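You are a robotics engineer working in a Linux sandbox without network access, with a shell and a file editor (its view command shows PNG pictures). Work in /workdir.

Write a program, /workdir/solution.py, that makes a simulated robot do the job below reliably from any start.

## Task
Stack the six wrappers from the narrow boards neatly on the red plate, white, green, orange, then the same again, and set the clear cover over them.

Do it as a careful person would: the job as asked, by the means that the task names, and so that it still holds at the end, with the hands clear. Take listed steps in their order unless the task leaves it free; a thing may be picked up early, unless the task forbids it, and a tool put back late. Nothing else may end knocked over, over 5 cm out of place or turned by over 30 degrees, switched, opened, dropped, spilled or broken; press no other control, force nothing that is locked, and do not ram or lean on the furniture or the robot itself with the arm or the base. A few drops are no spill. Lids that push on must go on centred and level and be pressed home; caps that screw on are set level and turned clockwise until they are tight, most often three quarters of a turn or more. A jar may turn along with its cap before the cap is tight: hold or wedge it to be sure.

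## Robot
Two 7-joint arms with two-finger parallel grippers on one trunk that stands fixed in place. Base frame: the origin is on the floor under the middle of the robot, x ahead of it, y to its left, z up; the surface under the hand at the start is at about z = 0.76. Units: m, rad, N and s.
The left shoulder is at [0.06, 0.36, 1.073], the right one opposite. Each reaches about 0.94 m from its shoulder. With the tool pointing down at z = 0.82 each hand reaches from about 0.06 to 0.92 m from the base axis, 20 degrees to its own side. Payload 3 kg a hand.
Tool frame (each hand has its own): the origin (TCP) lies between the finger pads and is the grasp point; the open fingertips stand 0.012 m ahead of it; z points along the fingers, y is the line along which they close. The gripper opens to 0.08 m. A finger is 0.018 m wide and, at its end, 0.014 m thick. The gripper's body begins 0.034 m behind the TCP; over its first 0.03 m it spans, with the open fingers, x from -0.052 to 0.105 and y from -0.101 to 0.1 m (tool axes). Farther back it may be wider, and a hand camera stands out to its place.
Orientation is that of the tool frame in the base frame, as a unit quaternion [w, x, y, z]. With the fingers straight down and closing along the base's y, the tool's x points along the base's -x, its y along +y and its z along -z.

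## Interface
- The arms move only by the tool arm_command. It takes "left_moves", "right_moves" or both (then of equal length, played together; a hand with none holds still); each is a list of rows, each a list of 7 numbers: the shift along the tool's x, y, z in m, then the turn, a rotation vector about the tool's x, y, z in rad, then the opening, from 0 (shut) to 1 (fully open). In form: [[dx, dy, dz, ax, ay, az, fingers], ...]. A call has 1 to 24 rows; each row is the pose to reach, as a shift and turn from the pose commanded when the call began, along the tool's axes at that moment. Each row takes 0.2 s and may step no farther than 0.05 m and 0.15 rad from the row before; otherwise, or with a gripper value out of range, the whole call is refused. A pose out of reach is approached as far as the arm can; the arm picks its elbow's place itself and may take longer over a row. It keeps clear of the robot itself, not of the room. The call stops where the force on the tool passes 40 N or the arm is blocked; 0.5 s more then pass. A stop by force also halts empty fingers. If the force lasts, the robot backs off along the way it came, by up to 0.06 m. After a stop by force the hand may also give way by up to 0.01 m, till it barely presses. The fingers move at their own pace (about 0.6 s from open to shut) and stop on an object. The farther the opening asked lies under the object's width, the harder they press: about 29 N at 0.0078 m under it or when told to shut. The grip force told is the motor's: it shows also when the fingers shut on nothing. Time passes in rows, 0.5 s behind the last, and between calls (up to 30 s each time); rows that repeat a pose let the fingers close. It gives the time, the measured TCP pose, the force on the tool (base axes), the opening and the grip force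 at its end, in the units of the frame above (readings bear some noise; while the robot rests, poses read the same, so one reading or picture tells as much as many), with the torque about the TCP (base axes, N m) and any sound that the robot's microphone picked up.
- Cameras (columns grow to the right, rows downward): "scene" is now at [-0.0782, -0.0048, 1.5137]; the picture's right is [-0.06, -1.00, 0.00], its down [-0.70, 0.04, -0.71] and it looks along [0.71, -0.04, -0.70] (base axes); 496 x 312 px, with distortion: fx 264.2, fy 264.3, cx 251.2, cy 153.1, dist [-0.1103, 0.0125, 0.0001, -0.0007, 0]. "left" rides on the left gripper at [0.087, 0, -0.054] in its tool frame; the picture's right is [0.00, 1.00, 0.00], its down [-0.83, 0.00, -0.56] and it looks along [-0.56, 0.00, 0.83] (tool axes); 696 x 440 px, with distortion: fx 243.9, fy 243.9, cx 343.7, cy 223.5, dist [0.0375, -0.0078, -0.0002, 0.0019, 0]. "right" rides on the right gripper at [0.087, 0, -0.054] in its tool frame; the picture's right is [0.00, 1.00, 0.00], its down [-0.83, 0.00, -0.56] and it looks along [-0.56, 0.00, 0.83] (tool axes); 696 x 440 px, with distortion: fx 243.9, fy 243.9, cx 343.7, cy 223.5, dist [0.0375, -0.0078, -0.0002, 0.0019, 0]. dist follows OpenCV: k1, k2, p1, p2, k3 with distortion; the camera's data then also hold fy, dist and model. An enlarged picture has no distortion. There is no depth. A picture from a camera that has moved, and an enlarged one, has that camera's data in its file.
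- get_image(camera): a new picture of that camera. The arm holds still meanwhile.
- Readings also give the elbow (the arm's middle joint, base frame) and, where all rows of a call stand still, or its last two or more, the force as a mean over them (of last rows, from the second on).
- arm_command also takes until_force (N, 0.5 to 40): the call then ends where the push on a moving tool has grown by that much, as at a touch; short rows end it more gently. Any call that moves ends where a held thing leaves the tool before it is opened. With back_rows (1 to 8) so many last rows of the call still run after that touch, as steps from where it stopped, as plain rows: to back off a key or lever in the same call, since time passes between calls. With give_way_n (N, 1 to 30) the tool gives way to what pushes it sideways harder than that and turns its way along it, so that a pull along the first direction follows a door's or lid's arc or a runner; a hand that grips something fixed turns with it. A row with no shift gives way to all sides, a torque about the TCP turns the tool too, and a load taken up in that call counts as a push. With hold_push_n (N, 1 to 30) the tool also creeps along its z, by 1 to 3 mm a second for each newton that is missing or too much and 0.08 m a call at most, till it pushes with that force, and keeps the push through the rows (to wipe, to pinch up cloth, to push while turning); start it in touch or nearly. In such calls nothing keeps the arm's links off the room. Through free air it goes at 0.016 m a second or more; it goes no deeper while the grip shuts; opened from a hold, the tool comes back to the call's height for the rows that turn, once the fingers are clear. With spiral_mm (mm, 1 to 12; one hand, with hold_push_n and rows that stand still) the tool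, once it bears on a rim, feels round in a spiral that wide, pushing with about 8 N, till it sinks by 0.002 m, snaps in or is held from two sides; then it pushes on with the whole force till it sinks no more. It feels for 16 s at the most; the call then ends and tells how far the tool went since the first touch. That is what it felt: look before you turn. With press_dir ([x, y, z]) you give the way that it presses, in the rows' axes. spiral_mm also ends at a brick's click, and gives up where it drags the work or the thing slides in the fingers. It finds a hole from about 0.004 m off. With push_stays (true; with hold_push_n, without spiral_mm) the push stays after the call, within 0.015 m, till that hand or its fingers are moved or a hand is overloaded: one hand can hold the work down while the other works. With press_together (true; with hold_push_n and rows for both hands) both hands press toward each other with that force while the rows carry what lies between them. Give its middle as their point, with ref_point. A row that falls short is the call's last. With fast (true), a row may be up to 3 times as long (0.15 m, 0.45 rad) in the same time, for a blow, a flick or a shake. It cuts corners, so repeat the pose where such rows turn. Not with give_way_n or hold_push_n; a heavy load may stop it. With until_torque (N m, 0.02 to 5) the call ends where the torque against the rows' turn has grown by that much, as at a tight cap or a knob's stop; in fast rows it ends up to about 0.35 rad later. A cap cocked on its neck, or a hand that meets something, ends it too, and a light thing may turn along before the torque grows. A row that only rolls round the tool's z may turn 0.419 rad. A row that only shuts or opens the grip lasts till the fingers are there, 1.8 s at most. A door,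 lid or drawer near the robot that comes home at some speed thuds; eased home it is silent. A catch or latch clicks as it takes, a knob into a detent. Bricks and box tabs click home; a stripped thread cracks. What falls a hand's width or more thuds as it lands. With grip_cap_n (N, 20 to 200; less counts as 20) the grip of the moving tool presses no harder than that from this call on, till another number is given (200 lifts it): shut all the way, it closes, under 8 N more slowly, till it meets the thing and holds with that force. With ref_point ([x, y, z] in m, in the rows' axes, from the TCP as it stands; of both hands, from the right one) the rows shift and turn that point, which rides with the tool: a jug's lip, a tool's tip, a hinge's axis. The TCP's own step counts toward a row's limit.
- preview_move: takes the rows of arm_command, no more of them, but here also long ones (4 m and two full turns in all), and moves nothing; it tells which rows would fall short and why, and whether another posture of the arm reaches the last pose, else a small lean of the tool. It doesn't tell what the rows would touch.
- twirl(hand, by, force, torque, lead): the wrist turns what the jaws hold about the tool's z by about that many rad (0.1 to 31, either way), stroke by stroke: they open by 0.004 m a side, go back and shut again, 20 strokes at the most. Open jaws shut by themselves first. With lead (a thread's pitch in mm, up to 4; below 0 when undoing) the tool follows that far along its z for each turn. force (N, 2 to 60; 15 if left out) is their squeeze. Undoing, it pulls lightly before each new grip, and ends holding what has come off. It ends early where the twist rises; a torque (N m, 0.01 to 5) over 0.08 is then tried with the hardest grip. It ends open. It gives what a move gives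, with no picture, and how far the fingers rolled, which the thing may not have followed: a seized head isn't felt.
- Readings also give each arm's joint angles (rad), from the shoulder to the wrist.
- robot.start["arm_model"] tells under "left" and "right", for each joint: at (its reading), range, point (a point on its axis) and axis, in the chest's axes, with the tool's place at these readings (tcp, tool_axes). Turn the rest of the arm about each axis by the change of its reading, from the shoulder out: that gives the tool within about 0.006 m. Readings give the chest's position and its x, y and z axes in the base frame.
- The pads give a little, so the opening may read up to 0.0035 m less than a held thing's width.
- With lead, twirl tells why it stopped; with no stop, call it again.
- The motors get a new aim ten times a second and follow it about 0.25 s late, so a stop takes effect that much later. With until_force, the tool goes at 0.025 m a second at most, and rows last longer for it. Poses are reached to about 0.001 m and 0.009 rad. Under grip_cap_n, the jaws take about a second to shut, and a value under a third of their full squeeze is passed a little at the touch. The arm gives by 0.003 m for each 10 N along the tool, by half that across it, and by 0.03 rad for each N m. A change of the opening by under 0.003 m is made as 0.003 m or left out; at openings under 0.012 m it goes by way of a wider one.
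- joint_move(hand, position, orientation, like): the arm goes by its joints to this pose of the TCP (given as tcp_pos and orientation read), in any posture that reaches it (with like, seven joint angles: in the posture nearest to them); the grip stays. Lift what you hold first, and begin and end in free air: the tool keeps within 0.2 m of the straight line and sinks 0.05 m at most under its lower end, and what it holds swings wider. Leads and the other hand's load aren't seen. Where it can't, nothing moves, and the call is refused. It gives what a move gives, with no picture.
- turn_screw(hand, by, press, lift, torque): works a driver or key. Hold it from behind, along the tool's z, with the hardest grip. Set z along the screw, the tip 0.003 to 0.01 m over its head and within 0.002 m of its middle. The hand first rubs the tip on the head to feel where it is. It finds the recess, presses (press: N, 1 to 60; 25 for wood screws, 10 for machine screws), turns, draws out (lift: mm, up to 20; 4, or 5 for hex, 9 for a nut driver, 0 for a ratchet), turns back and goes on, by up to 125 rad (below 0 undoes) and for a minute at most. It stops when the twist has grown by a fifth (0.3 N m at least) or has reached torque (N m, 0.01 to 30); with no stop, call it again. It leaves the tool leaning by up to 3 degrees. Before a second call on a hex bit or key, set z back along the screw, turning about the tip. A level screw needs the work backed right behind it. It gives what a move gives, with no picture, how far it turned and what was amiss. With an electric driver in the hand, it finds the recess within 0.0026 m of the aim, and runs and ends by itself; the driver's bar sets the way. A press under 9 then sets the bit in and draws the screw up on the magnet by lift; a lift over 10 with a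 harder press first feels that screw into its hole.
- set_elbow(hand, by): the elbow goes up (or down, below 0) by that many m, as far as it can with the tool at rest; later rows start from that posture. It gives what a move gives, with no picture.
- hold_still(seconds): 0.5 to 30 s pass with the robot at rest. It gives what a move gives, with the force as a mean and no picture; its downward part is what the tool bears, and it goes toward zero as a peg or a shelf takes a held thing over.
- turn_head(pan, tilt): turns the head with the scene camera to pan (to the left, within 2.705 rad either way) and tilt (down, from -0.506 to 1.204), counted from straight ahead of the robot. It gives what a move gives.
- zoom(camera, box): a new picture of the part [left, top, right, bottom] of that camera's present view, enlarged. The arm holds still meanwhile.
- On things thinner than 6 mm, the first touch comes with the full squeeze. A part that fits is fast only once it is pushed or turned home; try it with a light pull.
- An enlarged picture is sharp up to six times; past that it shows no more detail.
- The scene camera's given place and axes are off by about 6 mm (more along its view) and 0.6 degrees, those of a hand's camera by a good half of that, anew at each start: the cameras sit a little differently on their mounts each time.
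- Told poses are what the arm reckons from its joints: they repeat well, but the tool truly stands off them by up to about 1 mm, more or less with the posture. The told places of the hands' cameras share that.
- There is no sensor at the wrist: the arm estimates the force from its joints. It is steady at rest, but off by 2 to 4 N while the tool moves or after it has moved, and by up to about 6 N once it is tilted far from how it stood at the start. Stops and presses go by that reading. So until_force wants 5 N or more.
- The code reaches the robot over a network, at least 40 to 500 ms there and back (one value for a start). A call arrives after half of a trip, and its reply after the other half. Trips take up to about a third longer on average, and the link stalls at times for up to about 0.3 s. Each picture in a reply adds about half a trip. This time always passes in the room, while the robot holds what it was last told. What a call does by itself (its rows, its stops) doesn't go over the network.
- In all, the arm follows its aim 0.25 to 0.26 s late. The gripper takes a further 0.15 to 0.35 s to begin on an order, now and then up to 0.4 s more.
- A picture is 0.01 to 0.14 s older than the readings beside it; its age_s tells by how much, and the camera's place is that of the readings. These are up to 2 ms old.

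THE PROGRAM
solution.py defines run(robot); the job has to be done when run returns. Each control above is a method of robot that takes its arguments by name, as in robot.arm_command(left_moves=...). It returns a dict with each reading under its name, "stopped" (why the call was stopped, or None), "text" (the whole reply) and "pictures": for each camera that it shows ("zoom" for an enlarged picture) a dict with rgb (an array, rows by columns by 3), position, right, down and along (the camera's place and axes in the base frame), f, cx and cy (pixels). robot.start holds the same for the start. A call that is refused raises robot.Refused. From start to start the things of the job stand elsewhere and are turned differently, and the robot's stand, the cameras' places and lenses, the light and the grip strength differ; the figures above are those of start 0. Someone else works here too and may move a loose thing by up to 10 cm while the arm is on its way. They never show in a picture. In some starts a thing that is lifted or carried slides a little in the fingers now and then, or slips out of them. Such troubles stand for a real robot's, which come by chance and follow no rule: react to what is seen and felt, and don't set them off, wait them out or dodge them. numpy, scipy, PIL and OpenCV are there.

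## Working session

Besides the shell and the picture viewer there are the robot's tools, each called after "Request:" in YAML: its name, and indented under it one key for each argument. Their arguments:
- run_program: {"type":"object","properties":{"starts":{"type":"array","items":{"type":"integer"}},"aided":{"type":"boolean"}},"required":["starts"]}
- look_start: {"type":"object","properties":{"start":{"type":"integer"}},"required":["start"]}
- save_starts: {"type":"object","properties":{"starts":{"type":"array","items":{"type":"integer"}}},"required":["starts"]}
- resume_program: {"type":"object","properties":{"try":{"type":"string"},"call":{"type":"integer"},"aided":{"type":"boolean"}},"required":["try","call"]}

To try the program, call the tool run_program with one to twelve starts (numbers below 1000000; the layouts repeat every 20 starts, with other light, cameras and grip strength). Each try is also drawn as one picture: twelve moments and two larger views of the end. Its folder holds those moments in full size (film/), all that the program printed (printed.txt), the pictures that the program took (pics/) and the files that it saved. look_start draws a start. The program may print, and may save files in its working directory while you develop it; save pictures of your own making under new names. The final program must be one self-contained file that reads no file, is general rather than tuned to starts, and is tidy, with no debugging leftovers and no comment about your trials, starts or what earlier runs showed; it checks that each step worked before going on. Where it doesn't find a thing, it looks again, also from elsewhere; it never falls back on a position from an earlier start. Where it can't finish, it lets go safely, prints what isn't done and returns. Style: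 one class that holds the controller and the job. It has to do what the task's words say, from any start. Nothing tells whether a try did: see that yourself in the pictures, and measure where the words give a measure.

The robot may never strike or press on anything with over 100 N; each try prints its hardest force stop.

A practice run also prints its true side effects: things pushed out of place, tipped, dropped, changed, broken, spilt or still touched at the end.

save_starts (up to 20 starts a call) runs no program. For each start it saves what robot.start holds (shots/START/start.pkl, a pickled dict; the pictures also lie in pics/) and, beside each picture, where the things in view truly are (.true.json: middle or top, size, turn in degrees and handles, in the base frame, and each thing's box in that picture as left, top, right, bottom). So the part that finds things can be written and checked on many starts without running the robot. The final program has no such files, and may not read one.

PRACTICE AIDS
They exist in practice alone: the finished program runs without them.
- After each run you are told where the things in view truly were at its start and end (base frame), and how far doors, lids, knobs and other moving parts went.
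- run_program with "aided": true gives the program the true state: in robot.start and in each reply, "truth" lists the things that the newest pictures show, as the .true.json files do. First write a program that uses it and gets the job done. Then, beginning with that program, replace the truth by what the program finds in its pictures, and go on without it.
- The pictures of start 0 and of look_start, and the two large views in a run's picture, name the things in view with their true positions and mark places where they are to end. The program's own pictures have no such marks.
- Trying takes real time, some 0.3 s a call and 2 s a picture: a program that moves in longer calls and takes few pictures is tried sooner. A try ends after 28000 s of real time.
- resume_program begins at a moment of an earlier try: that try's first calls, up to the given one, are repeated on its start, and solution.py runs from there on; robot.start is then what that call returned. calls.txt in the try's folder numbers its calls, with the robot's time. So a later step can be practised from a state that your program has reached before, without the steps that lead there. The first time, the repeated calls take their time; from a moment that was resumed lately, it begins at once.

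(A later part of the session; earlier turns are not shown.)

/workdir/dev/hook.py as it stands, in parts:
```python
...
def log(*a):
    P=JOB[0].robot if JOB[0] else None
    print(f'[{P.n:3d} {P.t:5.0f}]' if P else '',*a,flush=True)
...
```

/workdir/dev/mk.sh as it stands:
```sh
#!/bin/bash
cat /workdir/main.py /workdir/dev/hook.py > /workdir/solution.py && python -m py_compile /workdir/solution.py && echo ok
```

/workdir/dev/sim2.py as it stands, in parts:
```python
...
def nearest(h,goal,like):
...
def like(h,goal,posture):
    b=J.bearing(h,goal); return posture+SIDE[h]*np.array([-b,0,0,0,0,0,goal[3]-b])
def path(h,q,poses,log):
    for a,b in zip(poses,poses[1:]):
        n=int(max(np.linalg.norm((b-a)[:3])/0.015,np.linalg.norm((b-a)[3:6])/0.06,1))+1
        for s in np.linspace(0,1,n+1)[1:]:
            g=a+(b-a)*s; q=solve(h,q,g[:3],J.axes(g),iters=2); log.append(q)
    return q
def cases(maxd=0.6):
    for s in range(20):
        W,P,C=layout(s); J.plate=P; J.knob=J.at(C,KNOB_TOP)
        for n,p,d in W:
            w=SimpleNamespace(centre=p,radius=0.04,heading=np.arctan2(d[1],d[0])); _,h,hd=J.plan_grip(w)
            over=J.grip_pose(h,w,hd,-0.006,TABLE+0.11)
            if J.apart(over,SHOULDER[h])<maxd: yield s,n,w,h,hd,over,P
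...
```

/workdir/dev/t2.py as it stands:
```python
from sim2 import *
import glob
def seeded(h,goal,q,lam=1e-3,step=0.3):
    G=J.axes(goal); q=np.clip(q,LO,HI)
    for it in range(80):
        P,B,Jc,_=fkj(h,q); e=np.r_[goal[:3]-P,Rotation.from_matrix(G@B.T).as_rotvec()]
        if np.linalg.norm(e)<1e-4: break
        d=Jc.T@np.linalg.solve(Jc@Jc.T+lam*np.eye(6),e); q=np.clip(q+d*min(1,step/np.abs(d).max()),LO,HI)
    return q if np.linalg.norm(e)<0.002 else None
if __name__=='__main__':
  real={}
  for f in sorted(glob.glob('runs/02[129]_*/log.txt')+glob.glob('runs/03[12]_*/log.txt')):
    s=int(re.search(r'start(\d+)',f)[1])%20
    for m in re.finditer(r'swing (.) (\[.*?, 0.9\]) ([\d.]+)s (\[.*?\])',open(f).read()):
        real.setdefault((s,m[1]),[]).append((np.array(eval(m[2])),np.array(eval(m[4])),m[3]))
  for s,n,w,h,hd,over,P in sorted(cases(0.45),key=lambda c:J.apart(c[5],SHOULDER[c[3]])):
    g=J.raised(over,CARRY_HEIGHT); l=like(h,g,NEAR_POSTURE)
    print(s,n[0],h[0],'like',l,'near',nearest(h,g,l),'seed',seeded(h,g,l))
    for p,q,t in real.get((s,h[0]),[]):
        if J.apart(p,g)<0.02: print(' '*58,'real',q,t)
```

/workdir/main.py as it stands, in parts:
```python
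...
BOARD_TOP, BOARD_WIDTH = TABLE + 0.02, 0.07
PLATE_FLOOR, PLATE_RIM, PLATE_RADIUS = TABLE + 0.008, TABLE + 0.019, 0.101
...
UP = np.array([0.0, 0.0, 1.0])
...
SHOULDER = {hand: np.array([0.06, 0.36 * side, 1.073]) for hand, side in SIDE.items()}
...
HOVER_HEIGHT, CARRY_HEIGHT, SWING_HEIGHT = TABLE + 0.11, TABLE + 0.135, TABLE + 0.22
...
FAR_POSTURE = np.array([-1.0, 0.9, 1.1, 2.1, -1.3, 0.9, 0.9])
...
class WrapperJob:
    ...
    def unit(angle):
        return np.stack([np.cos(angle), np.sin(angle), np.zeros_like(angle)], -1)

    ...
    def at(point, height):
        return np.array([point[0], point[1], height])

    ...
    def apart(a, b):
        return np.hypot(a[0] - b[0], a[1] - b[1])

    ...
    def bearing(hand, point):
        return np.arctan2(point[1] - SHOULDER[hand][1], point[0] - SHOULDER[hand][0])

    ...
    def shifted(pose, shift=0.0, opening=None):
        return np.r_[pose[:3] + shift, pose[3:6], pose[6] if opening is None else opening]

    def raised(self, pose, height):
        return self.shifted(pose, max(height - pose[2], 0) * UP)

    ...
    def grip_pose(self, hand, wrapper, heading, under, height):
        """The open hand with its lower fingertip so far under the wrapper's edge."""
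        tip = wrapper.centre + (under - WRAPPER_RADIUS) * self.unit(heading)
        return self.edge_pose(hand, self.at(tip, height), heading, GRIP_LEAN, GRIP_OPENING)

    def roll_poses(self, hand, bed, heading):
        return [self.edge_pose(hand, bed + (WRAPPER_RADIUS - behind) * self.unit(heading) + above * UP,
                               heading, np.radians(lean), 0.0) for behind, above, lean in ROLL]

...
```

```bash
cd /workdir && cat > dev/t6.py <<'EOF'
from t2 import *
from multiprocessing import Pool
def whole(c,FP):
    s,n,w,h,hd,over,P=c
    near=max(0.54-J.apart(over,SHOULDER[h]),0)*J.unit(J.bearing(h,over))
    g=J.raised(J.shifted(over,near),SWING_HEIGHT); q=q0=seeded(h,g,like(h,g,FP)); L=[]
    if q is None: return None
    q=qh=path(h,q,[g,over],L); grip=J.grip_pose(h,w,hd,0.002,BOARD_TOP); e=J.unit(hd)
    q=qg=path(h,q,[over,grip],L)
    way=[J.shifted(grip,a*e+b*UP) for a,b in ((0,0),(0.006,0.025),(0.02,0.06),(0.025,0.115))]
    q=ql=path(h,q,way,L); bed=J.at(P,PLATE_FLOOR); h2=J.bearing(h,bed); roll=J.roll_poses(h,bed,h2); o2=J.shifted(J.raised(roll[0],CARRY_HEIGHT),-0.02*J.unit(h2))
    q=path(h,q,[way[-1],o2,roll[0],roll[-1]],L); L=np.array(L)
    elb=min(fkj(h,x)[3][3][2] for x in L[::3])
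    return q0,qh,q,L,elb
C=list(cases(2))
def ev(FP):
    R=[whole(c,np.array(FP)) for c in C]; no=sum(r is None for r in R); R=[r for r in R if r is not None]
    q2=np.array([r[3][:,1].min() for r in R]); q6=np.array([r[3][:,5].min() for r in R]); m=np.array([np.minimum(r[3]-LO,HI-r[3]).min() for r in R])
    return FP,no,np.sort(q2)[:3],np.sort(q6)[[0,1,2,10]],np.sort(m)[:4],'maxq2 %.2f'%max(r[3][:,1].max() for r in R),'elbow z %.2f'%min(r[4] for r in R)
if __name__=='__main__':
    FPs=[list(FAR_POSTURE),[-1.0,1.05,1.1,2.1,-1.3,1.0,0.9],[-1.0,1.05,1.2,2.1,-1.4,1.0,0.9],[-1.1,1.1,1.2,2.1,-1.5,0.9,0.9],[-1.1,1.2,1.2,2.1,-1.5,1.0,0.9]]
    with Pool(5) as p:
        for r in p.map(ev,FPs): print(*r)
EOF
cd dev && time python t6.py; grep -h "swing r" ../runs/034_*/log.txt | grep -v "1.02\]" | awk '{$1="";$2="";print}' | sort -t, -k8 | cut -c1-120 | head -50
```

```text
[np.float64(-1.0), np.float64(0.9), np.float64(1.1), np.float64(2.1), np.float64(-1.3), np.float64(0.9), np.float64(0.9)] 0 [0.29 0.33 0.33] [0.11 0.15 0.15 0.22] [0.18 0.23 0.28 0.31] maxq2 1.32 elbow z 1.11
[-1.0, 1.05, 1.1, 2.1, -1.3, 1.0, 0.9] 0 [0.4  0.46 0.46] [0.21 0.26 0.26 0.33] [0.16 0.21 0.25 0.28] maxq2 1.36 elbow z 1.10
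[-1.0, 1.05, 1.2, 2.1, -1.4, 1.0, 0.9] 0 [0.51 0.56 0.56] [0.31 0.34 0.35 0.41] [0.15 0.19 0.24 0.27] maxq2 1.41 elbow z 1.10
[-1.1, 1.1, 1.2, 2.1, -1.5, 0.9, 0.9] 0 [0.57 0.61 0.61] [0.36 0.39 0.4  0.45] [0.14 0.19 0.24 0.27] maxq2 1.42 elbow z 1.09
[-1.1, 1.2, 1.2, 2.1, -1.5, 1.0, 0.9] 0 [0.71 0.72 0.73] [0.48 0.5  0.5  0.53] [0.13 0.18 0.23 0.25] maxq2 1.48 elbow z 1.08
  112] swing r [0.6, -0.37, 0.98] 1.6s [-1.6, 0.3, 1.5, 2.4, -1.3, 0.3, -0.4]
  swing r [0.6, -0.39, 0.98] 2.0s [-1.7, 0.4, 1.5, 2.4, -1.3, 0.3, -0.5]
  159] swing r [0.5, -0.68, 0.98] 1.8s [-2.3, 0.7, 1.5, 2.5, -0.9, 0.3, -1.6]
  171] swing r [0.58, -0.49, 0.98] 1.6s [-1.9, 0.5, 1.5, 2.4, -1.4, 0.4, -0.6]
  85] swing r [0.59, -0.48, 0.98] 1.7s [-1.8, 0.5, 1.5, 2.4, -1.4, 0.4, -0.6]
  swing r [0.59, -0.44, 0.98] 2.0s [-1.8, 0.5, 1.5, 2.4, -1.4, 0.4, -0.6]
  142] swing r [0.54, -0.61, 0.98] 2.6s [-2.1, 0.7, 1.5, 2.4, -1.3, 0.4, -1.0]
  105] swing r [0.6, -0.38, 0.98] 2.4s [-1.7, 0.7, 1.5, 2.4, -1.2, 0.4, -1.1]
  swing r [0.56, -0.57, 0.98] 5.6s [-2.0, 0.7, 1.5, 2.4, -1.3, 0.4, -1.1]
  79] swing r [0.58, -0.49, 0.98] 2.0s [-1.9, 0.8, 1.5, 2.4, -1.1, 0.4, -1.5]
  swing r [0.55, -0.58, 0.98] 2.1s [-2.1, 0.8, 1.5, 2.4, -1.1, 0.4, -1.5]
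  112] swing r [0.51, -0.66, 0.98] 2.3s [-2.2, 0.8, 1.5, 2.4, -0.8, 0.4, -1.9]
  swing r [0.54, -0.12, 0.98] 2.4s [-1.2, 0.5, 1.5, 2.4, -1.4, 0.4, -2.1]
  swing r [0.56, -0.16, 0.98] 2.4s [-1.2, 0.5, 1.5, 2.4, -1.4, 0.4, -2.1]
  swing r [0.57, -0.17, 0.98] 2.3s [-1.3, 0.5, 1.5, 2.4, -1.4, 0.4, -2.1]
  swing r [0.57, -0.17, 0.98] 2.5s [-1.3, 0.5, 1.5, 2.4, -1.4, 0.4, -2.1]
  swing r [0.6, -0.13, 0.98] 2.4s [-1.0, 0.6, 1.4, 2.3, -1.4, 0.5, -2.2]
  179] swing r [0.49, -0.74, 0.98] 2.4s [-2.2, 0.9, 1.5, 2.3, -0.8, 0.6, -2.0]
  swing r [0.64, -0.11, 0.98] 2.8s [-0.9, 0.8, 1.3, 2.1, -1.4, 0.6, -2.2]
  121] swing r [0.59, -0.27, 0.98] 1.8s [-1.4, 0.6, 1.6, 2.4, -1.5, 0.7, -0.2]
  swing r [0.49, 0.3, 0.98] 3.1s [0.6, 0.7, 0.6, 1.5, -1.0, 0.7, -0.4]
  84] swing r [0.47, -0.01, 0.98] 3.3s [-0.8, 0.3, 1.6, 2.4, -1.3, 0.7, 0.1]
  140] swing r [0.44, 0.08, 0.98] 3.2s [-0.4, 0.4, 1.3, 2.2, -1.3, 0.8, 0.2]
  swing r [0.54, -0.1, 0.98] 2.1s [-1.1, 0.8, 1.6, 2.4, -1.6, 0.9, -0.1]
  132] swing r [0.45, 0.14, 0.98] 2.6s [-0.1, 0.6, 1.2, 2.0, -1.4, 0.9, 0.1]
  swing r [0.43, 0.25, 0.98] 4.1s [0.3, 0.7, 0.9, 1.7, -1.2, 1.0, 0.0]
  60] swing r [0.41, 0.17, 0.98] 4.6s [0.0, 0.6, 1.2, 2.0, -1.3, 1.0, 0.2]
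  140] swing r [0.46, 0.11, 0.98] 3.2s [-0.1, 0.6, 1.2, 2.1, -1.3, 1.0, 0.3]
  swing r [0.6, -0.35, 0.98] 1.7s [-1.6, 1.1, 1.7, 2.4, -1.8, 1.1, -0.3]
  109] swing r [0.42, 0.05, 0.98] 2.7s [-0.6, 0.7, 1.6, 2.3, -1.5, 1.1, 0.2]
  133] swing r [0.42, 0.05, 0.98] 2.7s [-0.6, 0.7, 1.6, 2.3, -1.5, 1.1, 0.2]
  156] swing r [0.42, 0.05, 0.98] 2.8s [-0.6, 0.7, 1.6, 2.3, -1.5, 1.1, 0.2]
  swing r [0.47, 0.22, 0.98] 4.5s [0.4, 0.7, 0.8, 1.7, -1.2, 1.1, 0.2]
  104] swing r [0.44, 0.02, 0.98] 2.7s [-0.6, 0.7, 1.6, 2.3, -1.5, 1.1, 0.3]
  132] swing r [0.42, 0.21, 0.98] 3.7s [0.2, 0.6, 1.0, 1.8, -1.3, 1.1, 0.3]
  59] swing r [0.42, 0.1, 0.98] 4.2s [-0.3, 0.6, 1.4, 2.2, -1.3, 1.1, 0.3]
  37] swing r [0.57, -0.52, 1.05] 2.1s [-1.8, 0.6, 1.7, 2.1, -0.7, 1.2, 0.2]
  114] swing r [0.46, 0.25, 0.98] 4.0s [0.6, 0.7, 0.7, 1.5, -1.1, 1.2, 0.3]
  59] swing r [0.43, 0.15, 0.98] 4.4s [0.1, 0.6, 1.1, 1.9, -1.2, 1.2, 0.4]
  86] swing r [0.41, 0.05, 0.98] 2.6s [-0.5, 0.6, 1.6, 2.3, -1.3, 1.2, 0.5]
  32] swing r [0.57, -0.18, 1.05] 3.2s [-1.1, 0.6, 1.7, 2.1, -0.6, 1.2, 0.8]
  42] swing r [0.61, -0.4, 0.98] 3.4s [-1.4, 1.1, 1.6, 2.1, -1.1, 1.4, 1.0]
real	0m10.107s
user	0m19.385s
sys	0m0.080s
```

```bash
cd /workdir/dev && cat > t7.py <<'EOF'
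from t6 import *
real={}
for f in sorted(glob.glob('../runs/034_*/log.txt')):
    s=int(re.search(r'start(\d+)',f)[1])%20
    for m in re.finditer(r'swing (.) (\[[^\]]*?, 0.98\]) ([\d.]+)s (\[.*?\])\n[^\n]*hover',open(f).read()):
        real.setdefault((s,m[1]),[]).append((np.array(eval(m[2])),np.array(eval(m[4])),m[3]))
for c in C:
    s,n,w,h,hd,over,P=c
    near=max(0.54-J.apart(over,SHOULDER[h]),0)*J.unit(J.bearing(h,over)); g=J.raised(J.shifted(over,near),SWING_HEIGHT)
    for p,q,t in real.get((s,h[0]),[]):
        if J.apart(p,g)<0.03: l=like(h,g,FAR_POSTURE); print(s,n[0],h[0],'like',l,'sim',seeded(h,g,l),'near',nearest(h,g,l)[1].round(2),'real',q,t)
EOF
python t7.py
```

```text
0 o r like [-0.01  0.9   1.1   2.1  -1.3   0.9  -0.17] sim [ 0.27  0.94  1.06  1.5  -1.42  0.96 -0.31] near 0.94 real [ 0.6  0.7  0.6  1.5 -1.   0.7 -0.4] 3.1
0 w l like [-0.66  0.9   1.1   2.1  -1.3   0.9  -0.04] sim [-1.18  0.4   1.59  2.39 -1.34  0.72  0.09] near 0.68 real [-1.2  0.3  1.6  2.4 -1.3  0.7  0.1] 2.2
0 g l like [-0.5   0.9   1.1   2.1  -1.3   0.9   0.11] sim [-0.89  0.41  1.51  2.33 -1.3   0.84  0.21] near 0.6 real [-0.9  0.7  1.6  2.3 -1.5  1.1  0.3] 2.4
0 o r like [-0.85  0.9   1.1   2.1  -1.3   0.9  -0.39] sim [-1.46  0.47  1.58  2.43 -1.43  0.53 -0.22] near 0.79 real [-1.4  0.6  1.6  2.4 -1.5  0.7 -0.2] 1.8
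0 g r like [-1.06  0.9   1.1   2.1  -1.3   0.9  -0.6 ] sim [-1.68  0.55  1.55  2.43 -1.44  0.46 -0.46] near 0.85 real [-1.7  0.4  1.5  2.4 -1.3  0.3 -0.5] 2.0
1 o r like [-0.06  0.9   1.1   2.1  -1.3   0.9   0.36] sim [ 0.21  0.78  1.07  1.68 -1.34  1.22  0.24] near 0.78 real [ 0.4  0.7  0.8  1.7 -1.2  1.1  0.2] 4.5
1 w r like [-0.15  0.9   1.1   2.1  -1.3   0.9   0.27] sim [-0.18  0.58  1.25  2.06 -1.32  1.06  0.28] near 0.58 real [-0.1  0.6  1.2  2.1 -1.3  1.   0.3] 3.2
1 g l like [-0.26  0.9   1.1   2.1  -1.3   0.9  -0.03] sim [-0.78  0.4   1.59  2.39 -1.34  0.73  0.1 ] near 0.68 real [-0.8  0.3  1.6  2.4 -1.3  0.7  0.1] 2.4
1 o r like [-1.03  0.9   1.1   2.1  -1.3   0.9  -0.68] sim [-1.66  0.58  1.54  2.43 -1.43  0.44 -0.56] near 0.87 real [-1.6  0.3  1.5  2.4 -1.3  0.3 -0.4] 1.6
1 g r like [-1.21  0.9   1.1   2.1  -1.3   0.9  -0.66] sim [-1.84  0.57  1.54  2.43 -1.44  0.44 -0.54] near 0.87 real [-1.8  0.5  1.5  2.4 -1.4  0.4 -0.6] 1.7
2 o r like [-0.16  0.9   1.1   2.1  -1.3   0.9   0.05] sim [-0.39  0.5   1.37  2.22 -1.35  0.87  0.14] near 0.55 real [-0.4  0.4  1.3  2.2 -1.3  0.8  0.2] 3.2
2 w r like [-0.31  0.9   1.1   2.1  -1.3   0.9  -0.1 ] sim [-0.85  0.41  1.59  2.4  -1.36  0.69  0.05] near 0.7 real [-0.8  0.3  1.6  2.4 -1.3  0.7  0.1] 3.3
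2 g r like [-0.49  0.9   1.1   2.1  -1.3   0.9  -0.28] sim [-1.08  0.44  1.59  2.42 -1.41  0.58 -0.12] near 0.76 real [-1.1  0.8  1.6  2.4 -1.6  0.9 -0.1] 2.1
2 o r like [-1.4   0.9   1.1   2.1  -1.3   0.9  -1.21] sim [-2.05  0.88  1.52  2.42 -1.19  0.48 -1.41] near 1.06 real [-2.1  0.8  1.5  2.4 -1.1  0.4 -1.5] 2.1
2 g r like [-1.58  0.9   1.1   2.1  -1.3   0.9  -1.39] sim [-2.23  0.97  1.53  2.4  -1.08  0.55 -1.7 ] near 1.14 real [-2.2  0.8  1.5  2.4 -0.8  0.4 -1.9] 2.3
2 w r like [-1.72  0.9   1.1   2.1  -1.3   0.9  -1.53] sim [-2.23  1.03  1.48  2.25 -0.98  0.64 -1.93] near 1.18 real [-2.2  0.9  1.5  2.3 -0.8  0.6 -2. ] 2.4
4 o r like [ 0.    0.9   1.1   2.1  -1.3   0.9   0.35] sim [ 0.17  0.71  1.13  1.83 -1.33  1.18  0.28] near 0.7 real [ 0.2  0.6  1.   1.8 -1.3  1.1  0.3] 3.7
4 w r like [-0.09  0.9   1.1   2.1  -1.3   0.9   0.26] sim [-0.26  0.5   1.34  2.18 -1.29  1.    0.3 ] near 0.52 real [-0.3  0.6  1.4  2.2 -1.3  1.1  0.3] 4.2
4 g r like [-0.22  0.9   1.1   2.1  -1.3   0.9   0.13] sim [-0.67  0.39  1.56  2.36 -1.28  0.83  0.23] near 0.63 real [-0.6  0.7  1.6  2.3 -1.5  1.1  0.3] 2.7
4 o r like [-1.13  0.9   1.1   2.1  -1.3   0.9  -0.74] sim [-1.76  0.61  1.53  2.44 -1.42  0.43 -0.65] near 0.89 real [-1.8  0.5  1.5  2.4 -1.4  0.4 -0.6] 2.0
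4 g r like [-1.39  0.9   1.1   2.1  -1.3   0.9  -1.  ] sim [-2.03  0.76  1.52  2.43 -1.32  0.43 -1.06] near 0.97 real [-2.   0.7  1.5  2.4 -1.3  0.4 -1.1] 5.6
4 w r like [-1.61  0.9   1.1   2.1  -1.3   0.9  -1.22] sim [-2.26  0.88  1.52  2.42 -1.19  0.49 -1.43] near 1.06 real [-2.3  0.7  1.5  2.5 -0.9  0.3 -1.6] 1.8
10 o r like [-0.    0.9   1.1   2.1  -1.3   0.9   0.54] sim [ 0.4   0.85  1.01  1.5  -1.31  1.35  0.33] near 0.86 real [ 0.6  0.7  0.7  1.5 -1.1  1.2  0.3] 4.0
10 w r like [-0.06  0.9   1.1   2.1  -1.3   0.9   0.48] sim [ 0.03  0.63  1.19  1.94 -1.27  1.22  0.43] near 0.62 real [ 0.1  0.6  1.1  1.9 -1.2  1.2  0.4] 4.4
10 g r like [-0.14  0.9   1.1   2.1  -1.3   0.9   0.4 ] sim [-0.45  0.41  1.48  2.29 -1.2   1.02  0.43] near 0.54 real [-0.5  0.6  1.6  2.3 -1.3  1.2  0.5] 2.6
10 o r like [-1.    0.9   1.1   2.1  -1.3   0.9  -0.46] sim [-1.61  0.49  1.57  2.43 -1.44  0.5  -0.3 ] near 0.81 real [-1.6  1.1  1.7  2.4 -1.8  1.1 -0.3] 1.7
10 g r like [-1.25  0.9   1.1   2.1  -1.3   0.9  -0.71] sim [-1.87  0.6   1.53  2.43 -1.43  0.43 -0.61] near 0.88 real [-1.9  0.5  1.5  2.4 -1.4  0.4 -0.6] 1.6
10 w r like [-1.49  0.9   1.1   2.1  -1.3   0.9  -0.96] sim [-2.13  0.73  1.52  2.43 -1.34  0.43 -0.99] near 0.95 real [-2.1  0.7  1.5  2.4 -1.3  0.4 -1. ] 2.6
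14 w r like [-0.03  0.9   1.1   2.1  -1.3   0.9   0.19] sim [-0.07  0.59  1.25  2.06 -1.35  1.01  0.22] near 0.59 real [ 0.   0.6  1.2  2.  -1.3  1.   0.2] 4.6
16 o r like [ 0.01  0.9   1.1   2.1  -1.3   0.9   0.12] sim [ 0.18  0.76  1.11  1.78 -1.4   1.06  0.07] near 0.76 real [ 0.3  0.7  0.9  1.7 -1.2  1.   0. ] 4.1
16 w r like [-0.1   0.9   1.1   2.1  -1.3   0.9   0.01] sim [-0.19  0.61  1.26  2.07 -1.39  0.91  0.07] near 0.61 real [-0.1  0.6  1.2  2.  -1.4  0.9  0.1] 2.6
16 g l like [-0.33  0.9   1.1   2.1  -1.3   0.9   0.22] sim [-0.74  0.39  1.54  2.34 -1.26  0.89  0.29] near 0.6 real [-0.7  0.7  1.6  2.3 -1.5  1.2  0.3] 2.7
16 o r like [-1.05  0.9   1.1   2.1  -1.3   0.9  -1.04] sim [-1.7   0.78  1.52  2.43 -1.3   0.44 -1.12] near 0.98 real [-1.7  0.7  1.5  2.4 -1.2  0.4 -1.1] 2.4
16 g r like [-1.24  0.9   1.1   2.1  -1.3   0.9  -1.22] sim [-1.89  0.88  1.52  2.42 -1.19  0.49 -1.43] near 1.06 real [-1.9  0.8  1.5  2.4 -1.1  0.4 -1.5] 2.0
```

```bash
cd /workdir && sed -i 's/^FAR_POSTURE = .*/FAR_POSTURE = np.array([-1.1, 1.1, 1.2, 2.1, -1.5, 0.9, 0.9])/' main.py && dev/mk.sh
```

```text
ok
```

Request:
run_program:
  starts: [74,64,62,59,33,41,57,28]
  aided: true

```text
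start 74: the program ran to its end; ended at 309 s after 174 calls; force stops 0; side effects: none; picture: runs/035_start74/film.png
truly, at the start (base frame, m): white wrapper middle [0.449, 0.159, 0.78], its own corners [[0.48, 0.134, 0.781], [0.473, 0.19, 0.781], [0.418, 0.183, 0.78], [0.424, 0.127, 0.78]], 100% lying open; white wrapper middle [0.478, -0.591, 0.78], its own corners [[0.508, -0.618, 0.781], [0.504, -0.562, 0.781], [0.448, -0.565, 0.78], [0.451, -0.621, 0.78]], 100% lying open; green wrapper middle [0.461, 0.055, 0.78], its own corners [[0.493, 0.03, 0.781], [0.485, 0.085, 0.781], [0.429, 0.08, 0.78], [0.437, 0.024, 0.78]], 100% lying open; green wrapper middle [0.472, -0.486, 0.78], its own corners [[0.501, -0.512, 0.781], [0.499, -0.456, 0.781], [0.443, -0.46, 0.78], [0.444, -0.517, 0.78]], 100% lying open; orange wrapper middle [0.437, 0.263, 0.78], its own corners [[0.468, 0.239, 0.781], [0.461, 0.295, 0.781], [0.406, 0.287, 0.78], [0.411, 0.231, 0.78]], 100% lying open; orange wrapper middle [0.466, -0.381, 0.78], its own corners [[0.496, -0.408, 0.781], [0.492, -0.352, 0.781], [0.436, -0.354, 0.78], [0.44, -0.411, 0.78]], 100% lying open; clear cover middle [0.684, 0.207, 0.788], turned 64.0 degrees; red plate middle [0.476, -0.169, 0.77], turned -91.0 degrees; narrow board middle [0.462, 0.161, 0.77], turned -83.0 degrees; dumpling middle [0.806, -0.133, 0.772]; dumpling middle [0.842, -0.123, 0.772]; dumpling middle [0.822, -0.201, 0.774]; dumpling middle [0.856, -0.193, 0.774]; dumpling middle [0.878, -0.127, 0.773]; dumpling middle [0.829, -0.272, 0.774]; dumpling middle [0.891, -0.197, 0.774]
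truly, at the end (base frame, m): white wrapper middle [0.476, -0.169, 0.769], its own corners [[0.513, -0.183, 0.769], [0.49, -0.132, 0.769], [0.439, -0.156, 0.769], [0.462, -0.208, 0.769]], 100% lying open; white wrapper middle [0.476, -0.168, 0.773], its own corners [[0.514, -0.182, 0.773], [0.49, -0.131, 0.773], [0.439, -0.154, 0.773], [0.462, -0.205, 0.773]], 100% lying open; green wrapper middle [0.472, -0.168, 0.77], its own corners [[0.468, -0.209, 0.77], [0.511, -0.172, 0.77], [0.476, -0.127, 0.77], [0.433, -0.164, 0.77]], 100% lying open; green wrapper middle [0.475, -0.169, 0.774], its own corners [[0.512, -0.182, 0.774], [0.489, -0.131, 0.775], [0.438, -0.156, 0.774], [0.461, -0.208, 0.774]], 100% lying open; orange wrapper middle [0.476, -0.168, 0.776], its own corners [[0.513, -0.184, 0.776], [0.491, -0.132, 0.776], [0.438, -0.152, 0.776], [0.46, -0.205, 0.776]], 100% lying open; clear cover middle [0.473, -0.164, 0.797], turned 26.0 degrees; red plate middle [0.476, -0.169, 0.77], turned -91.0 degrees; narrow board middle [0.485, -0.485, 0.77], turned -87.0 degrees; filling paddle middle [0.809, -0.736, 0.851], turned 96.0 degrees; finished dumpling wrapper middle [0.826, -0.484, 0.761], its own corners [[0.855, -0.514, 0.761], [0.853, -0.457, 0.761], [0.795, -0.454, 0.761], [0.797, -0.513, 0.761]], 100% lying open; finished dumpling wrapper middle [0.867, -0.505, 0.761], its own corners [[0.894, -0.535, 0.761], [0.894, -0.472, 0.761], [0.836, -0.479, 0.762], [0.836, -0.533, 0.761]], 100% lying open; dumpling middle [0.841, -0.408, 0.774]; second roller swivel middle [0.723, -0.875, 0.781], turned to 0.0 degrees (shut 0.0, open 360.0); full basin of greens middle [0.906, -0.726, 0.805], turned 90.0 degrees; dumpling middle [0.877, -0.402, 0.775]; dumpling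 middle [0.829, -0.339, 0.773]
truly, parts that move: second roller swivel turns from 0 (shut) to 360 (open) degrees: 0 at the start, 0 to 0 on the way, 0 at the end

start 64: the program ran to its end; ended at 288 s after 160 calls; force stops 0; side effects: none; picture: runs/035_start64/film.png
truly, at the start (base frame, m): white wrapper middle [0.459, 0.099, 0.78], its own corners [[0.486, 0.071, 0.781], [0.488, 0.127, 0.781], [0.432, 0.128, 0.78], [0.429, 0.071, 0.78]], 100% lying open; white wrapper middle [0.468, -0.621, 0.78], its own corners [[0.495, -0.651, 0.781], [0.497, -0.595, 0.781], [0.441, -0.591, 0.78], [0.438, -0.647, 0.78]], 100% lying open; green wrapper middle [0.457, -0.005, 0.78], its own corners [[0.484, -0.035, 0.781], [0.484, 0.021, 0.781], [0.428, 0.024, 0.78], [0.428, -0.033, 0.78]], 100% lying open; green wrapper middle [0.474, -0.516, 0.78], its own corners [[0.5, -0.545, 0.781], [0.505, -0.489, 0.781], [0.449, -0.487, 0.78], [0.443, -0.543, 0.78]], 100% lying open; orange wrapper middle [0.461, 0.204, 0.78], its own corners [[0.489, 0.176, 0.781], [0.49, 0.232, 0.781], [0.434, 0.233, 0.78], [0.432, 0.176, 0.78]], 100% lying open; orange wrapper middle [0.481, -0.411, 0.78], its own corners [[0.508, -0.441, 0.781], [0.51, -0.385, 0.781], [0.454, -0.38, 0.78], [0.451, -0.437, 0.78]], 100% lying open; clear cover middle [0.673, 0.046, 0.788], turned -23.0 degrees; red plate middle [0.507, -0.192, 0.77], turned -91.0 degrees; narrow board middle [0.472, 0.099, 0.77], turned -91.0 degrees; dumpling middle [0.806, -0.183, 0.772]; dumpling middle [0.822, -0.251, 0.774]; dumpling middle [0.829, -0.322, 0.774]; dumpling middle [0.842, -0.173, 0.772]; dumpling middle [0.856, -0.243, 0.774]; dumpling middle [0.829, -0.389, 0.773]; dumpling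 middle [0.866, -0.313, 0.772]
truly, at the end (base frame, m): white wrapper middle [0.512, -0.193, 0.773], its own corners [[0.548, -0.21, 0.773], [0.528, -0.157, 0.773], [0.476, -0.176, 0.773], [0.495, -0.229, 0.773]], 100% lying open; green wrapper middle [0.507, -0.194, 0.774], its own corners [[0.543, -0.211, 0.774], [0.524, -0.158, 0.774], [0.472, -0.177, 0.774], [0.489, -0.232, 0.774]], 100% lying open; orange wrapper middle [0.51, -0.194, 0.776], its own corners [[0.546, -0.212, 0.776], [0.528, -0.159, 0.776], [0.474, -0.175, 0.776], [0.492, -0.229, 0.776]], 100% lying open; clear cover middle [0.509, -0.192, 0.797], turned -47.0 degrees; red plate middle [0.507, -0.192, 0.77], turned -91.0 degrees; narrow board middle [0.487, -0.517, 0.77], turned -94.0 degrees; filling paddle middle [0.809, -0.786, 0.851], turned 96.0 degrees; finished dumpling wrapper middle [0.826, -0.534, 0.761], its own corners [[0.855, -0.564, 0.761], [0.853, -0.507, 0.761], [0.795, -0.504, 0.761], [0.797, -0.563, 0.761]], 100% lying open; dumpling middle [0.841, -0.458, 0.774]; finished dumpling wrapper middle [0.867, -0.555, 0.761], its own corners [[0.894, -0.585, 0.761], [0.894, -0.522, 0.761], [0.836, -0.529, 0.762], [0.836, -0.583, 0.761]], 100% lying open; dumpling middle [0.829, -0.389, 0.773]; dumpling middle [0.877, -0.452, 0.775]; dumpling middle [0.865, -0.382, 0.774]; paper napkin middle [0.921, -0.598, 0.761], its own corners [[0.982, -0.633, 0.76], [0.962, -0.541, 0.76], [0.866, -0.559, 0.76], [0.884, -0.652, 0.761]], 100% lying open; dumpling middle [0.912, -0.457, 0.773]; dumpling middle [0.829, -0.322, 0.774]
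truly, parts that move: second roller swivel turns from 0 (shut) to 360 (open) degrees: 0 at the start, 0 to 0 on the way, 0 at the end

start 62: the program ran to its end; ended at 298 s after 166 calls; force stops 0; side effects: none; picture: runs/035_start62/film.png
truly, at the start (base frame, m): white wrapper middle [0.501, -0.021, 0.78], its own corners [[0.533, -0.046, 0.781], [0.526, 0.01, 0.781], [0.47, 0.003, 0.78], [0.476, -0.053, 0.78]], 100% lying open; white wrapper middle [0.536, -0.736, 0.78], its own corners [[0.569, -0.761, 0.781], [0.56, -0.705, 0.781], [0.504, -0.712, 0.78], [0.512, -0.768, 0.78]], 100% lying open; green wrapper middle [0.514, -0.126, 0.78], its own corners [[0.546, -0.151, 0.781], [0.538, -0.095, 0.781], [0.481, -0.1, 0.78], [0.49, -0.157, 0.78]], 100% lying open; green wrapper middle [0.522, -0.632, 0.78], its own corners [[0.553, -0.656, 0.781], [0.546, -0.6, 0.781], [0.491, -0.609, 0.78], [0.497, -0.665, 0.78]], 100% lying open; orange wrapper middle [0.489, 0.083, 0.78], its own corners [[0.52, 0.058, 0.781], [0.514, 0.115, 0.781], [0.458, 0.107, 0.78], [0.464, 0.051, 0.78]], 100% lying open; orange wrapper middle [0.507, -0.528, 0.78], its own corners [[0.539, -0.552, 0.781], [0.531, -0.497, 0.781], [0.475, -0.503, 0.78], [0.483, -0.56, 0.78]], 100% lying open; clear cover middle [0.698, -0.091, 0.788], turned 174.0 degrees; red plate middle [0.618, -0.291, 0.77], turned 178.0 degrees; narrow board middle [0.514, -0.02, 0.77], turned -83.0 degrees; narrow board middle [0.534, -0.63, 0.77], turned -82.0 degrees
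truly, at the end (base frame, m): white wrapper middle [0.619, -0.291, 0.769], its own corners [[0.65, -0.316, 0.769], [0.644, -0.261, 0.769], [0.588, -0.267, 0.769], [0.593, -0.323, 0.769]], 100% lying open; green wrapper middle [0.617, -0.294, 0.774], its own corners [[0.647, -0.32, 0.774], [0.641, -0.265, 0.775], [0.585, -0.268, 0.774], [0.591, -0.324, 0.774]], 100% lying open; green wrapper middle [0.617, -0.293, 0.77], its own corners [[0.648, -0.317, 0.77], [0.642, -0.261, 0.77], [0.586, -0.269, 0.77], [0.591, -0.326, 0.77]], 100% lying open; orange wrapper middle [0.62, -0.293, 0.772], its own corners [[0.651, -0.318, 0.771], [0.646, -0.262, 0.771], [0.59, -0.268, 0.771], [0.594, -0.324, 0.771]], 100% lying open; orange wrapper middle [0.617, -0.293, 0.776], its own corners [[0.648, -0.318, 0.776], [0.641, -0.262, 0.776], [0.584, -0.268, 0.776], [0.592, -0.325, 0.776]], 100% lying open; clear cover middle [0.617, -0.293, 0.797], turned 158.0 degrees; red plate middle [0.618, -0.291, 0.77], turned 178.0 degrees; narrow board middle [0.534, -0.63, 0.77], turned -82.0 degrees; dumpling middle [0.891, -0.558, 0.774]; finished dumpling wrapper middle [0.876, -0.634, 0.761], its own corners [[0.905, -0.664, 0.761], [0.903, -0.607, 0.761], [0.846, -0.604, 0.761], [0.847, -0.663, 0.761]], 100% lying open; dumpling middle [0.879, -0.489, 0.773]; dumpling middle [0.879, -0.422, 0.774]; dumpling middle [0.927, -0.552, 0.775]; dumpling middle [0.915, -0.482, 0.774]; finished dumpling wrapper middle [0.917, -0.655, 0.761], its own corners [[0.944, -0.684, 0.761], [0.944, -0.622, 0.761], [0.886, -0.629, 0.762], [0.886, -0.683, 0.761]], 100% lying open; dumpling middle [0.872, -0.351, 0.774]
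truly, parts that move: second roller swivel turns from 0 (shut) to 360 (open) degrees: 0 at the start, 0 to 0 on the way, 0 at the end

start 59: the program ran to its end; ended at 322 s after 166 calls; force stops 0; side effects: none; picture: runs/035_start59/film.png
truly, at the start (base frame, m): white wrapper middle [0.593, 0.127, 0.78], its own corners [[0.615, 0.094, 0.781], [0.627, 0.149, 0.781], [0.572, 0.161, 0.78], [0.559, 0.105, 0.78]], 100% lying open; white wrapper middle [0.668, -0.626, 0.78], its own corners [[0.691, -0.66, 0.781], [0.701, -0.604, 0.781], [0.646, -0.594, 0.78], [0.635, -0.649, 0.78]], 100% lying open; green wrapper middle [0.571, 0.025, 0.78], its own corners [[0.593, -0.009, 0.781], [0.604, 0.046, 0.781], [0.549, 0.059, 0.78], [0.538, 0.003, 0.78]], 100% lying open; green wrapper middle [0.688, -0.523, 0.78], its own corners [[0.71, -0.556, 0.781], [0.721, -0.501, 0.781], [0.666, -0.491, 0.78], [0.653, -0.547, 0.78]], 100% lying open; orange wrapper middle [0.615, 0.23, 0.78], its own corners [[0.637, 0.196, 0.781], [0.649, 0.252, 0.781], [0.594, 0.263, 0.78], [0.581, 0.208, 0.78]], 100% lying open; orange wrapper middle [0.708, -0.42, 0.78], its own corners [[0.73, -0.453, 0.781], [0.74, -0.398, 0.781], [0.685, -0.386, 0.78], [0.675, -0.443, 0.78]], 100% lying open; clear cover middle [0.769, 0.207, 0.788], turned 89.0 degrees; red plate middle [0.75, -0.213, 0.77], turned -176.0 degrees; narrow board middle [0.606, 0.125, 0.77], turned -102.0 degrees; narrow board middle [0.7, -0.526, 0.77], turned -101.0 degrees
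truly, at the end (base frame, m): white wrapper middle [0.755, -0.212, 0.773], its own corners [[0.788, -0.234, 0.773], [0.777, -0.179, 0.773], [0.722, -0.191, 0.773], [0.732, -0.247, 0.773]], 100% lying open; white wrapper middle [0.752, -0.214, 0.769], its own corners [[0.785, -0.238, 0.769], [0.776, -0.182, 0.769], [0.72, -0.19, 0.769], [0.729, -0.246, 0.769]], 100% lying open; green wrapper middle [0.754, -0.212, 0.774], its own corners [[0.787, -0.236, 0.774], [0.776, -0.181, 0.774], [0.72, -0.188, 0.774], [0.731, -0.245, 0.774]], 100% lying open; orange wrapper middle [0.752, -0.212, 0.776], its own corners [[0.776, -0.244, 0.776], [0.783, -0.188, 0.776], [0.728, -0.182, 0.776], [0.72, -0.237, 0.776]], 100% lying open; orange wrapper middle [0.754, -0.213, 0.772], its own corners [[0.787, -0.236, 0.772], [0.776, -0.181, 0.771], [0.72, -0.19, 0.771], [0.731, -0.246, 0.772]], 100% lying open; clear cover middle [0.754, -0.211, 0.797], turned 62.0 degrees; red plate middle [0.75, -0.213, 0.77], turned -176.0 degrees; narrow board middle [0.7, -0.526, 0.77], turned -101.0 degrees

start 33: the program ran to its end; ended at 260 s after 154 calls; force stops 0; side effects: none; picture: runs/035_start33/film.png
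truly, at the start (base frame, m): white wrapper middle [0.594, 0.014, 0.78], its own corners [[0.618, -0.018, 0.781], [0.626, 0.038, 0.781], [0.571, 0.046, 0.78], [0.561, -0.01, 0.78]], 100% lying open; white wrapper middle [0.69, -0.711, 0.78], its own corners [[0.723, -0.735, 0.781], [0.713, -0.679, 0.781], [0.658, -0.688, 0.78], [0.667, -0.744, 0.78]], 100% lying open; green wrapper middle [0.578, -0.09, 0.78], its own corners [[0.602, -0.122, 0.781], [0.609, -0.067, 0.781], [0.554, -0.057, 0.78], [0.547, -0.113, 0.78]], 100% lying open; green wrapper middle [0.673, -0.608, 0.78], its own corners [[0.705, -0.631, 0.781], [0.696, -0.575, 0.781], [0.641, -0.585, 0.78], [0.649, -0.641, 0.78]], 100% lying open; orange wrapper middle [0.61, 0.118, 0.78], its own corners [[0.634, 0.086, 0.781], [0.642, 0.142, 0.781], [0.587, 0.149, 0.78], [0.577, 0.094, 0.78]], 100% lying open; orange wrapper middle [0.655, -0.504, 0.78], its own corners [[0.688, -0.527, 0.781], [0.678, -0.472, 0.781], [0.622, -0.48, 0.78], [0.632, -0.537, 0.78]], 100% lying open; clear cover middle [0.863, 0.011, 0.788], turned 141.0 degrees; red plate middle [0.648, -0.298, 0.77], turned -84.0 degrees; narrow board middle [0.607, 0.012, 0.77], turned -99.0 degrees; narrow board middle [0.686, -0.606, 0.77], turned -80.0 degrees
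truly, at the end (base frame, m): white wrapper middle [0.65, -0.299, 0.769], its own corners [[0.681, -0.324, 0.769], [0.675, -0.268, 0.769], [0.619, -0.274, 0.769], [0.624, -0.331, 0.769]], 100% lying open; white wrapper middle [0.647, -0.3, 0.773], its own corners [[0.678, -0.326, 0.773], [0.673, -0.27, 0.773], [0.617, -0.274, 0.773], [0.621, -0.33, 0.773]], 100% lying open; green wrapper middle [0.647, -0.301, 0.77], its own corners [[0.678, -0.326, 0.77], [0.671, -0.271, 0.77], [0.615, -0.274, 0.77], [0.621, -0.331, 0.77]], 100% lying open; green wrapper middle [0.649, -0.3, 0.774], its own corners [[0.679, -0.326, 0.774], [0.675, -0.27, 0.774], [0.619, -0.275, 0.774], [0.622, -0.332, 0.774]], 100% lying open; orange wrapper middle [0.651, -0.3, 0.776], its own corners [[0.681, -0.327, 0.776], [0.678, -0.27, 0.776], [0.622, -0.274, 0.776], [0.624, -0.331, 0.776]], 100% lying open; orange wrapper middle [0.646, -0.3, 0.772], its own corners [[0.677, -0.326, 0.771], [0.672, -0.271, 0.771], [0.616, -0.273, 0.771], [0.62, -0.33, 0.772]], 100% lying open; clear cover middle [0.652, -0.297, 0.797], turned 123.0 degrees; red plate middle [0.648, -0.298, 0.77], turned -84.0 degrees; narrow board middle [0.686, -0.606, 0.77], turned -80.0 degrees
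truly, parts that move: second roller swivel turns from 0 (shut) to 360 (open) degrees: 0 at the start, 0 to 0 on the way, 0 at the end

start 41: the program ran to its end; ended at 301 s after 164 calls; force stops 0; side effects: none; picture: runs/035_start41/film.png
truly, at the start (base frame, m): white wrapper middle [0.506, 0.101, 0.78], its own corners [[0.531, 0.071, 0.781], [0.536, 0.127, 0.781], [0.48, 0.132, 0.78], [0.474, 0.075, 0.78]], 100% lying open; white wrapper middle [0.587, -0.582, 0.78], its own corners [[0.609, -0.616, 0.781], [0.621, -0.561, 0.781], [0.566, -0.548, 0.78], [0.554, -0.603, 0.78]], 100% lying open; green wrapper middle [0.496, -0.003, 0.78], its own corners [[0.522, -0.034, 0.781], [0.526, 0.022, 0.781], [0.47, 0.028, 0.78], [0.466, -0.029, 0.78]], 100% lying open; green wrapper middle [0.611, -0.479, 0.78], its own corners [[0.632, -0.512, 0.781], [0.645, -0.458, 0.781], [0.59, -0.446, 0.78], [0.576, -0.501, 0.78]], 100% lying open; orange wrapper middle [0.515, 0.206, 0.78], its own corners [[0.541, 0.175, 0.781], [0.546, 0.232, 0.781], [0.49, 0.236, 0.78], [0.484, 0.18, 0.78]], 100% lying open; orange wrapper middle [0.634, -0.377, 0.78], its own corners [[0.656, -0.411, 0.781], [0.667, -0.356, 0.781], [0.613, -0.342, 0.78], [0.601, -0.398, 0.78]], 100% lying open; clear cover middle [0.771, 0.093, 0.788], turned 35.0 degrees; red plate middle [0.509, -0.195, 0.77], turned -97.0 degrees; narrow board middle [0.519, 0.1, 0.77], turned -95.0 degrees; dumpling middle [0.806, -0.183, 0.772]; dumpling middle [0.822, -0.251, 0.774]; dumpling middle [0.842, -0.173, 0.772]; dumpling middle [0.856, -0.243, 0.774]
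truly, at the end (base frame, m): white wrapper middle [0.514, -0.197, 0.773], its own corners [[0.549, -0.216, 0.773], [0.533, -0.162, 0.773], [0.479, -0.179, 0.773], [0.495, -0.234, 0.773]], 100% lying open; green wrapper middle [0.513, -0.198, 0.774], its own corners [[0.506, -0.237, 0.774], [0.551, -0.203, 0.774], [0.519, -0.157, 0.774], [0.473, -0.192, 0.774]], 100% lying open; orange wrapper middle [0.515, -0.196, 0.776], its own corners [[0.551, -0.212, 0.776], [0.532, -0.159, 0.776], [0.48, -0.179, 0.776], [0.498, -0.233, 0.776]], 100% lying open; orange wrapper middle [0.511, -0.198, 0.772], its own corners [[0.543, -0.221, 0.771], [0.533, -0.166, 0.772], [0.477, -0.174, 0.771], [0.488, -0.23, 0.772]], 100% lying open; clear cover middle [0.515, -0.193, 0.797], turned 5.0 degrees; red plate middle [0.509, -0.194, 0.77], turned -97.0 degrees; narrow board middle [0.623, -0.482, 0.77], turned -103.0 degrees; filling paddle middle [0.809, -0.786, 0.851], turned 96.0 degrees; finished dumpling wrapper middle [0.826, -0.534, 0.761], its own corners [[0.855, -0.564, 0.761], [0.853, -0.507, 0.761], [0.795, -0.504, 0.761], [0.797, -0.563, 0.761]], 100% lying open; dumpling middle [0.841, -0.458, 0.774]; finished dumpling wrapper middle [0.867, -0.555, 0.761], its own corners [[0.894, -0.585, 0.761], [0.894, -0.522, 0.761], [0.836, -0.529, 0.762], [0.836, -0.583, 0.761]], 100% lying open; dumpling middle [0.829, -0.389, 0.773]; dumpling middle [0.877, -0.452, 0.775]; dumpling middle [0.865, -0.382, 0.774]; paper napkin middle [0.921, -0.598, 0.761], its own corners [[0.982, -0.633, 0.76], [0.962, -0.541, 0.76], [0.866, -0.559, 0.76], [0.884, -0.652, 0.761]], 100% lying open; dumpling middle [0.912, -0.457, 0.773]

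start 57: the program ran to its end; ended at 339 s after 160 calls; force stops 0; side effects: none; picture: runs/035_start57/film.png
truly, at the start (base frame, m): white wrapper middle [0.571, 0.065, 0.78], its own corners [[0.592, 0.032, 0.781], [0.604, 0.087, 0.781], [0.55, 0.099, 0.78], [0.536, 0.043, 0.78]], 100% lying open; white wrapper middle [0.623, -0.658, 0.78], its own corners [[0.661, -0.673, 0.781], [0.638, -0.621, 0.781], [0.586, -0.643, 0.78], [0.608, -0.695, 0.78]], 100% lying open; green wrapper middle [0.548, -0.037, 0.78], its own corners [[0.57, -0.071, 0.781], [0.581, -0.016, 0.781], [0.526, -0.002, 0.78], [0.515, -0.058, 0.78]], 100% lying open; green wrapper middle [0.582, -0.561, 0.78], its own corners [[0.618, -0.576, 0.781], [0.597, -0.524, 0.781], [0.546, -0.547, 0.78], [0.566, -0.6, 0.78]], 100% lying open; orange wrapper middle [0.594, 0.168, 0.78], its own corners [[0.615, 0.134, 0.781], [0.628, 0.19, 0.781], [0.573, 0.201, 0.78], [0.559, 0.146, 0.78]], 100% lying open; orange wrapper middle [0.541, -0.464, 0.78], its own corners [[0.578, -0.48, 0.781], [0.556, -0.428, 0.781], [0.504, -0.449, 0.78], [0.526, -0.501, 0.78]], 100% lying open; clear cover middle [0.742, -0.02, 0.788], turned 73.0 degrees; red plate middle [0.59, -0.246, 0.77], turned -83.0 degrees; narrow board middle [0.584, 0.063, 0.77], turned -103.0 degrees
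truly, at the end (base frame, m): white wrapper middle [0.59, -0.246, 0.773], its own corners [[0.623, -0.268, 0.773], [0.612, -0.213, 0.773], [0.557, -0.224, 0.773], [0.567, -0.28, 0.773]], 100% lying open; green wrapper middle [0.593, -0.246, 0.774], its own corners [[0.626, -0.269, 0.774], [0.616, -0.214, 0.774], [0.559, -0.221, 0.774], [0.57, -0.278, 0.774]], 100% lying open; orange wrapper middle [0.59, -0.245, 0.772], its own corners [[0.624, -0.266, 0.771], [0.611, -0.21, 0.771], [0.557, -0.224, 0.771], [0.569, -0.279, 0.771]], 100% lying open; orange wrapper middle [0.592, -0.246, 0.776], its own corners [[0.625, -0.269, 0.776], [0.615, -0.214, 0.776], [0.559, -0.222, 0.776], [0.569, -0.278, 0.776]], 100% lying open; clear cover middle [0.593, -0.242, 0.797], turned 58.0 degrees; red plate middle [0.59, -0.246, 0.77], turned -83.0 degrees; narrow board middle [0.594, -0.556, 0.77], turned -67.0 degrees; finished dumpling wrapper middle [0.925, -0.585, 0.761], its own corners [[0.955, -0.614, 0.761], [0.953, -0.557, 0.761], [0.895, -0.555, 0.761], [0.897, -0.613, 0.761]], 100% lying open; dumpling middle [0.941, -0.508, 0.774]; dumpling middle [0.929, -0.439, 0.773]
truly, parts that move: second roller swivel turns from 0 (shut) to 360 (open) degrees: 0 at the start, 0 to 0 on the way, 0 at the end

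start 28: the program ran to its end; ended at 273 s after 160 calls; force stops 0; side effects: none; picture: runs/035_start28/film.png
truly, at the start (base frame, m): white wrapper middle [0.682, 0.172, 0.78], its own corners [[0.719, 0.157, 0.781], [0.696, 0.209, 0.781], [0.645, 0.186, 0.78], [0.667, 0.134, 0.78]], 100% lying open; white wrapper middle [0.665, -0.574, 0.78], its own corners [[0.691, -0.606, 0.781], [0.695, -0.549, 0.781], [0.64, -0.543, 0.78], [0.634, -0.599, 0.78]], 100% lying open; green wrapper middle [0.724, 0.076, 0.78], its own corners [[0.762, 0.061, 0.781], [0.738, 0.112, 0.781], [0.686, 0.091, 0.78], [0.71, 0.039, 0.78]], 100% lying open; green wrapper middle [0.675, -0.47, 0.78], its own corners [[0.7, -0.5, 0.781], [0.706, -0.444, 0.781], [0.65, -0.439, 0.78], [0.643, -0.496, 0.78]], 100% lying open; orange wrapper middle [0.64, 0.268, 0.78], its own corners [[0.677, 0.253, 0.781], [0.654, 0.305, 0.781], [0.603, 0.282, 0.78], [0.625, 0.23, 0.78]], 100% lying open; orange wrapper middle [0.685, -0.365, 0.78], its own corners [[0.711, -0.396, 0.781], [0.716, -0.34, 0.781], [0.66, -0.334, 0.78], [0.655, -0.39, 0.78]], 100% lying open; clear cover middle [0.9, 0.215, 0.788], turned 33.0 degrees; red plate middle [0.717, -0.156, 0.77], turned -95.0 degrees; narrow board middle [0.694, 0.177, 0.77], turned -66.0 degrees; narrow board middle [0.688, -0.471, 0.77], turned -96.0 degrees
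truly, at the end (base frame, m): white wrapper middle [0.719, -0.154, 0.773], its own corners [[0.755, -0.173, 0.773], [0.738, -0.119, 0.773], [0.685, -0.136, 0.773], [0.7, -0.19, 0.773]], 100% lying open; green wrapper middle [0.718, -0.157, 0.77], its own corners [[0.753, -0.175, 0.77], [0.738, -0.121, 0.77], [0.684, -0.138, 0.77], [0.699, -0.193, 0.77]], 100% lying open; orange wrapper middle [0.723, -0.154, 0.776], its own corners [[0.758, -0.173, 0.776], [0.742, -0.119, 0.776], [0.688, -0.136, 0.776], [0.704, -0.19, 0.776]], 100% lying open; orange wrapper middle [0.721, -0.155, 0.772], its own corners [[0.756, -0.174, 0.771], [0.74, -0.121, 0.771], [0.685, -0.134, 0.771], [0.701, -0.189, 0.772]], 100% lying open; clear cover middle [0.721, -0.152, 0.797], turned 6.0 degrees; red plate middle [0.717, -0.156, 0.77], turned -95.0 degrees; narrow board middle [0.688, -0.471, 0.77], turned -96.0 degrees
```

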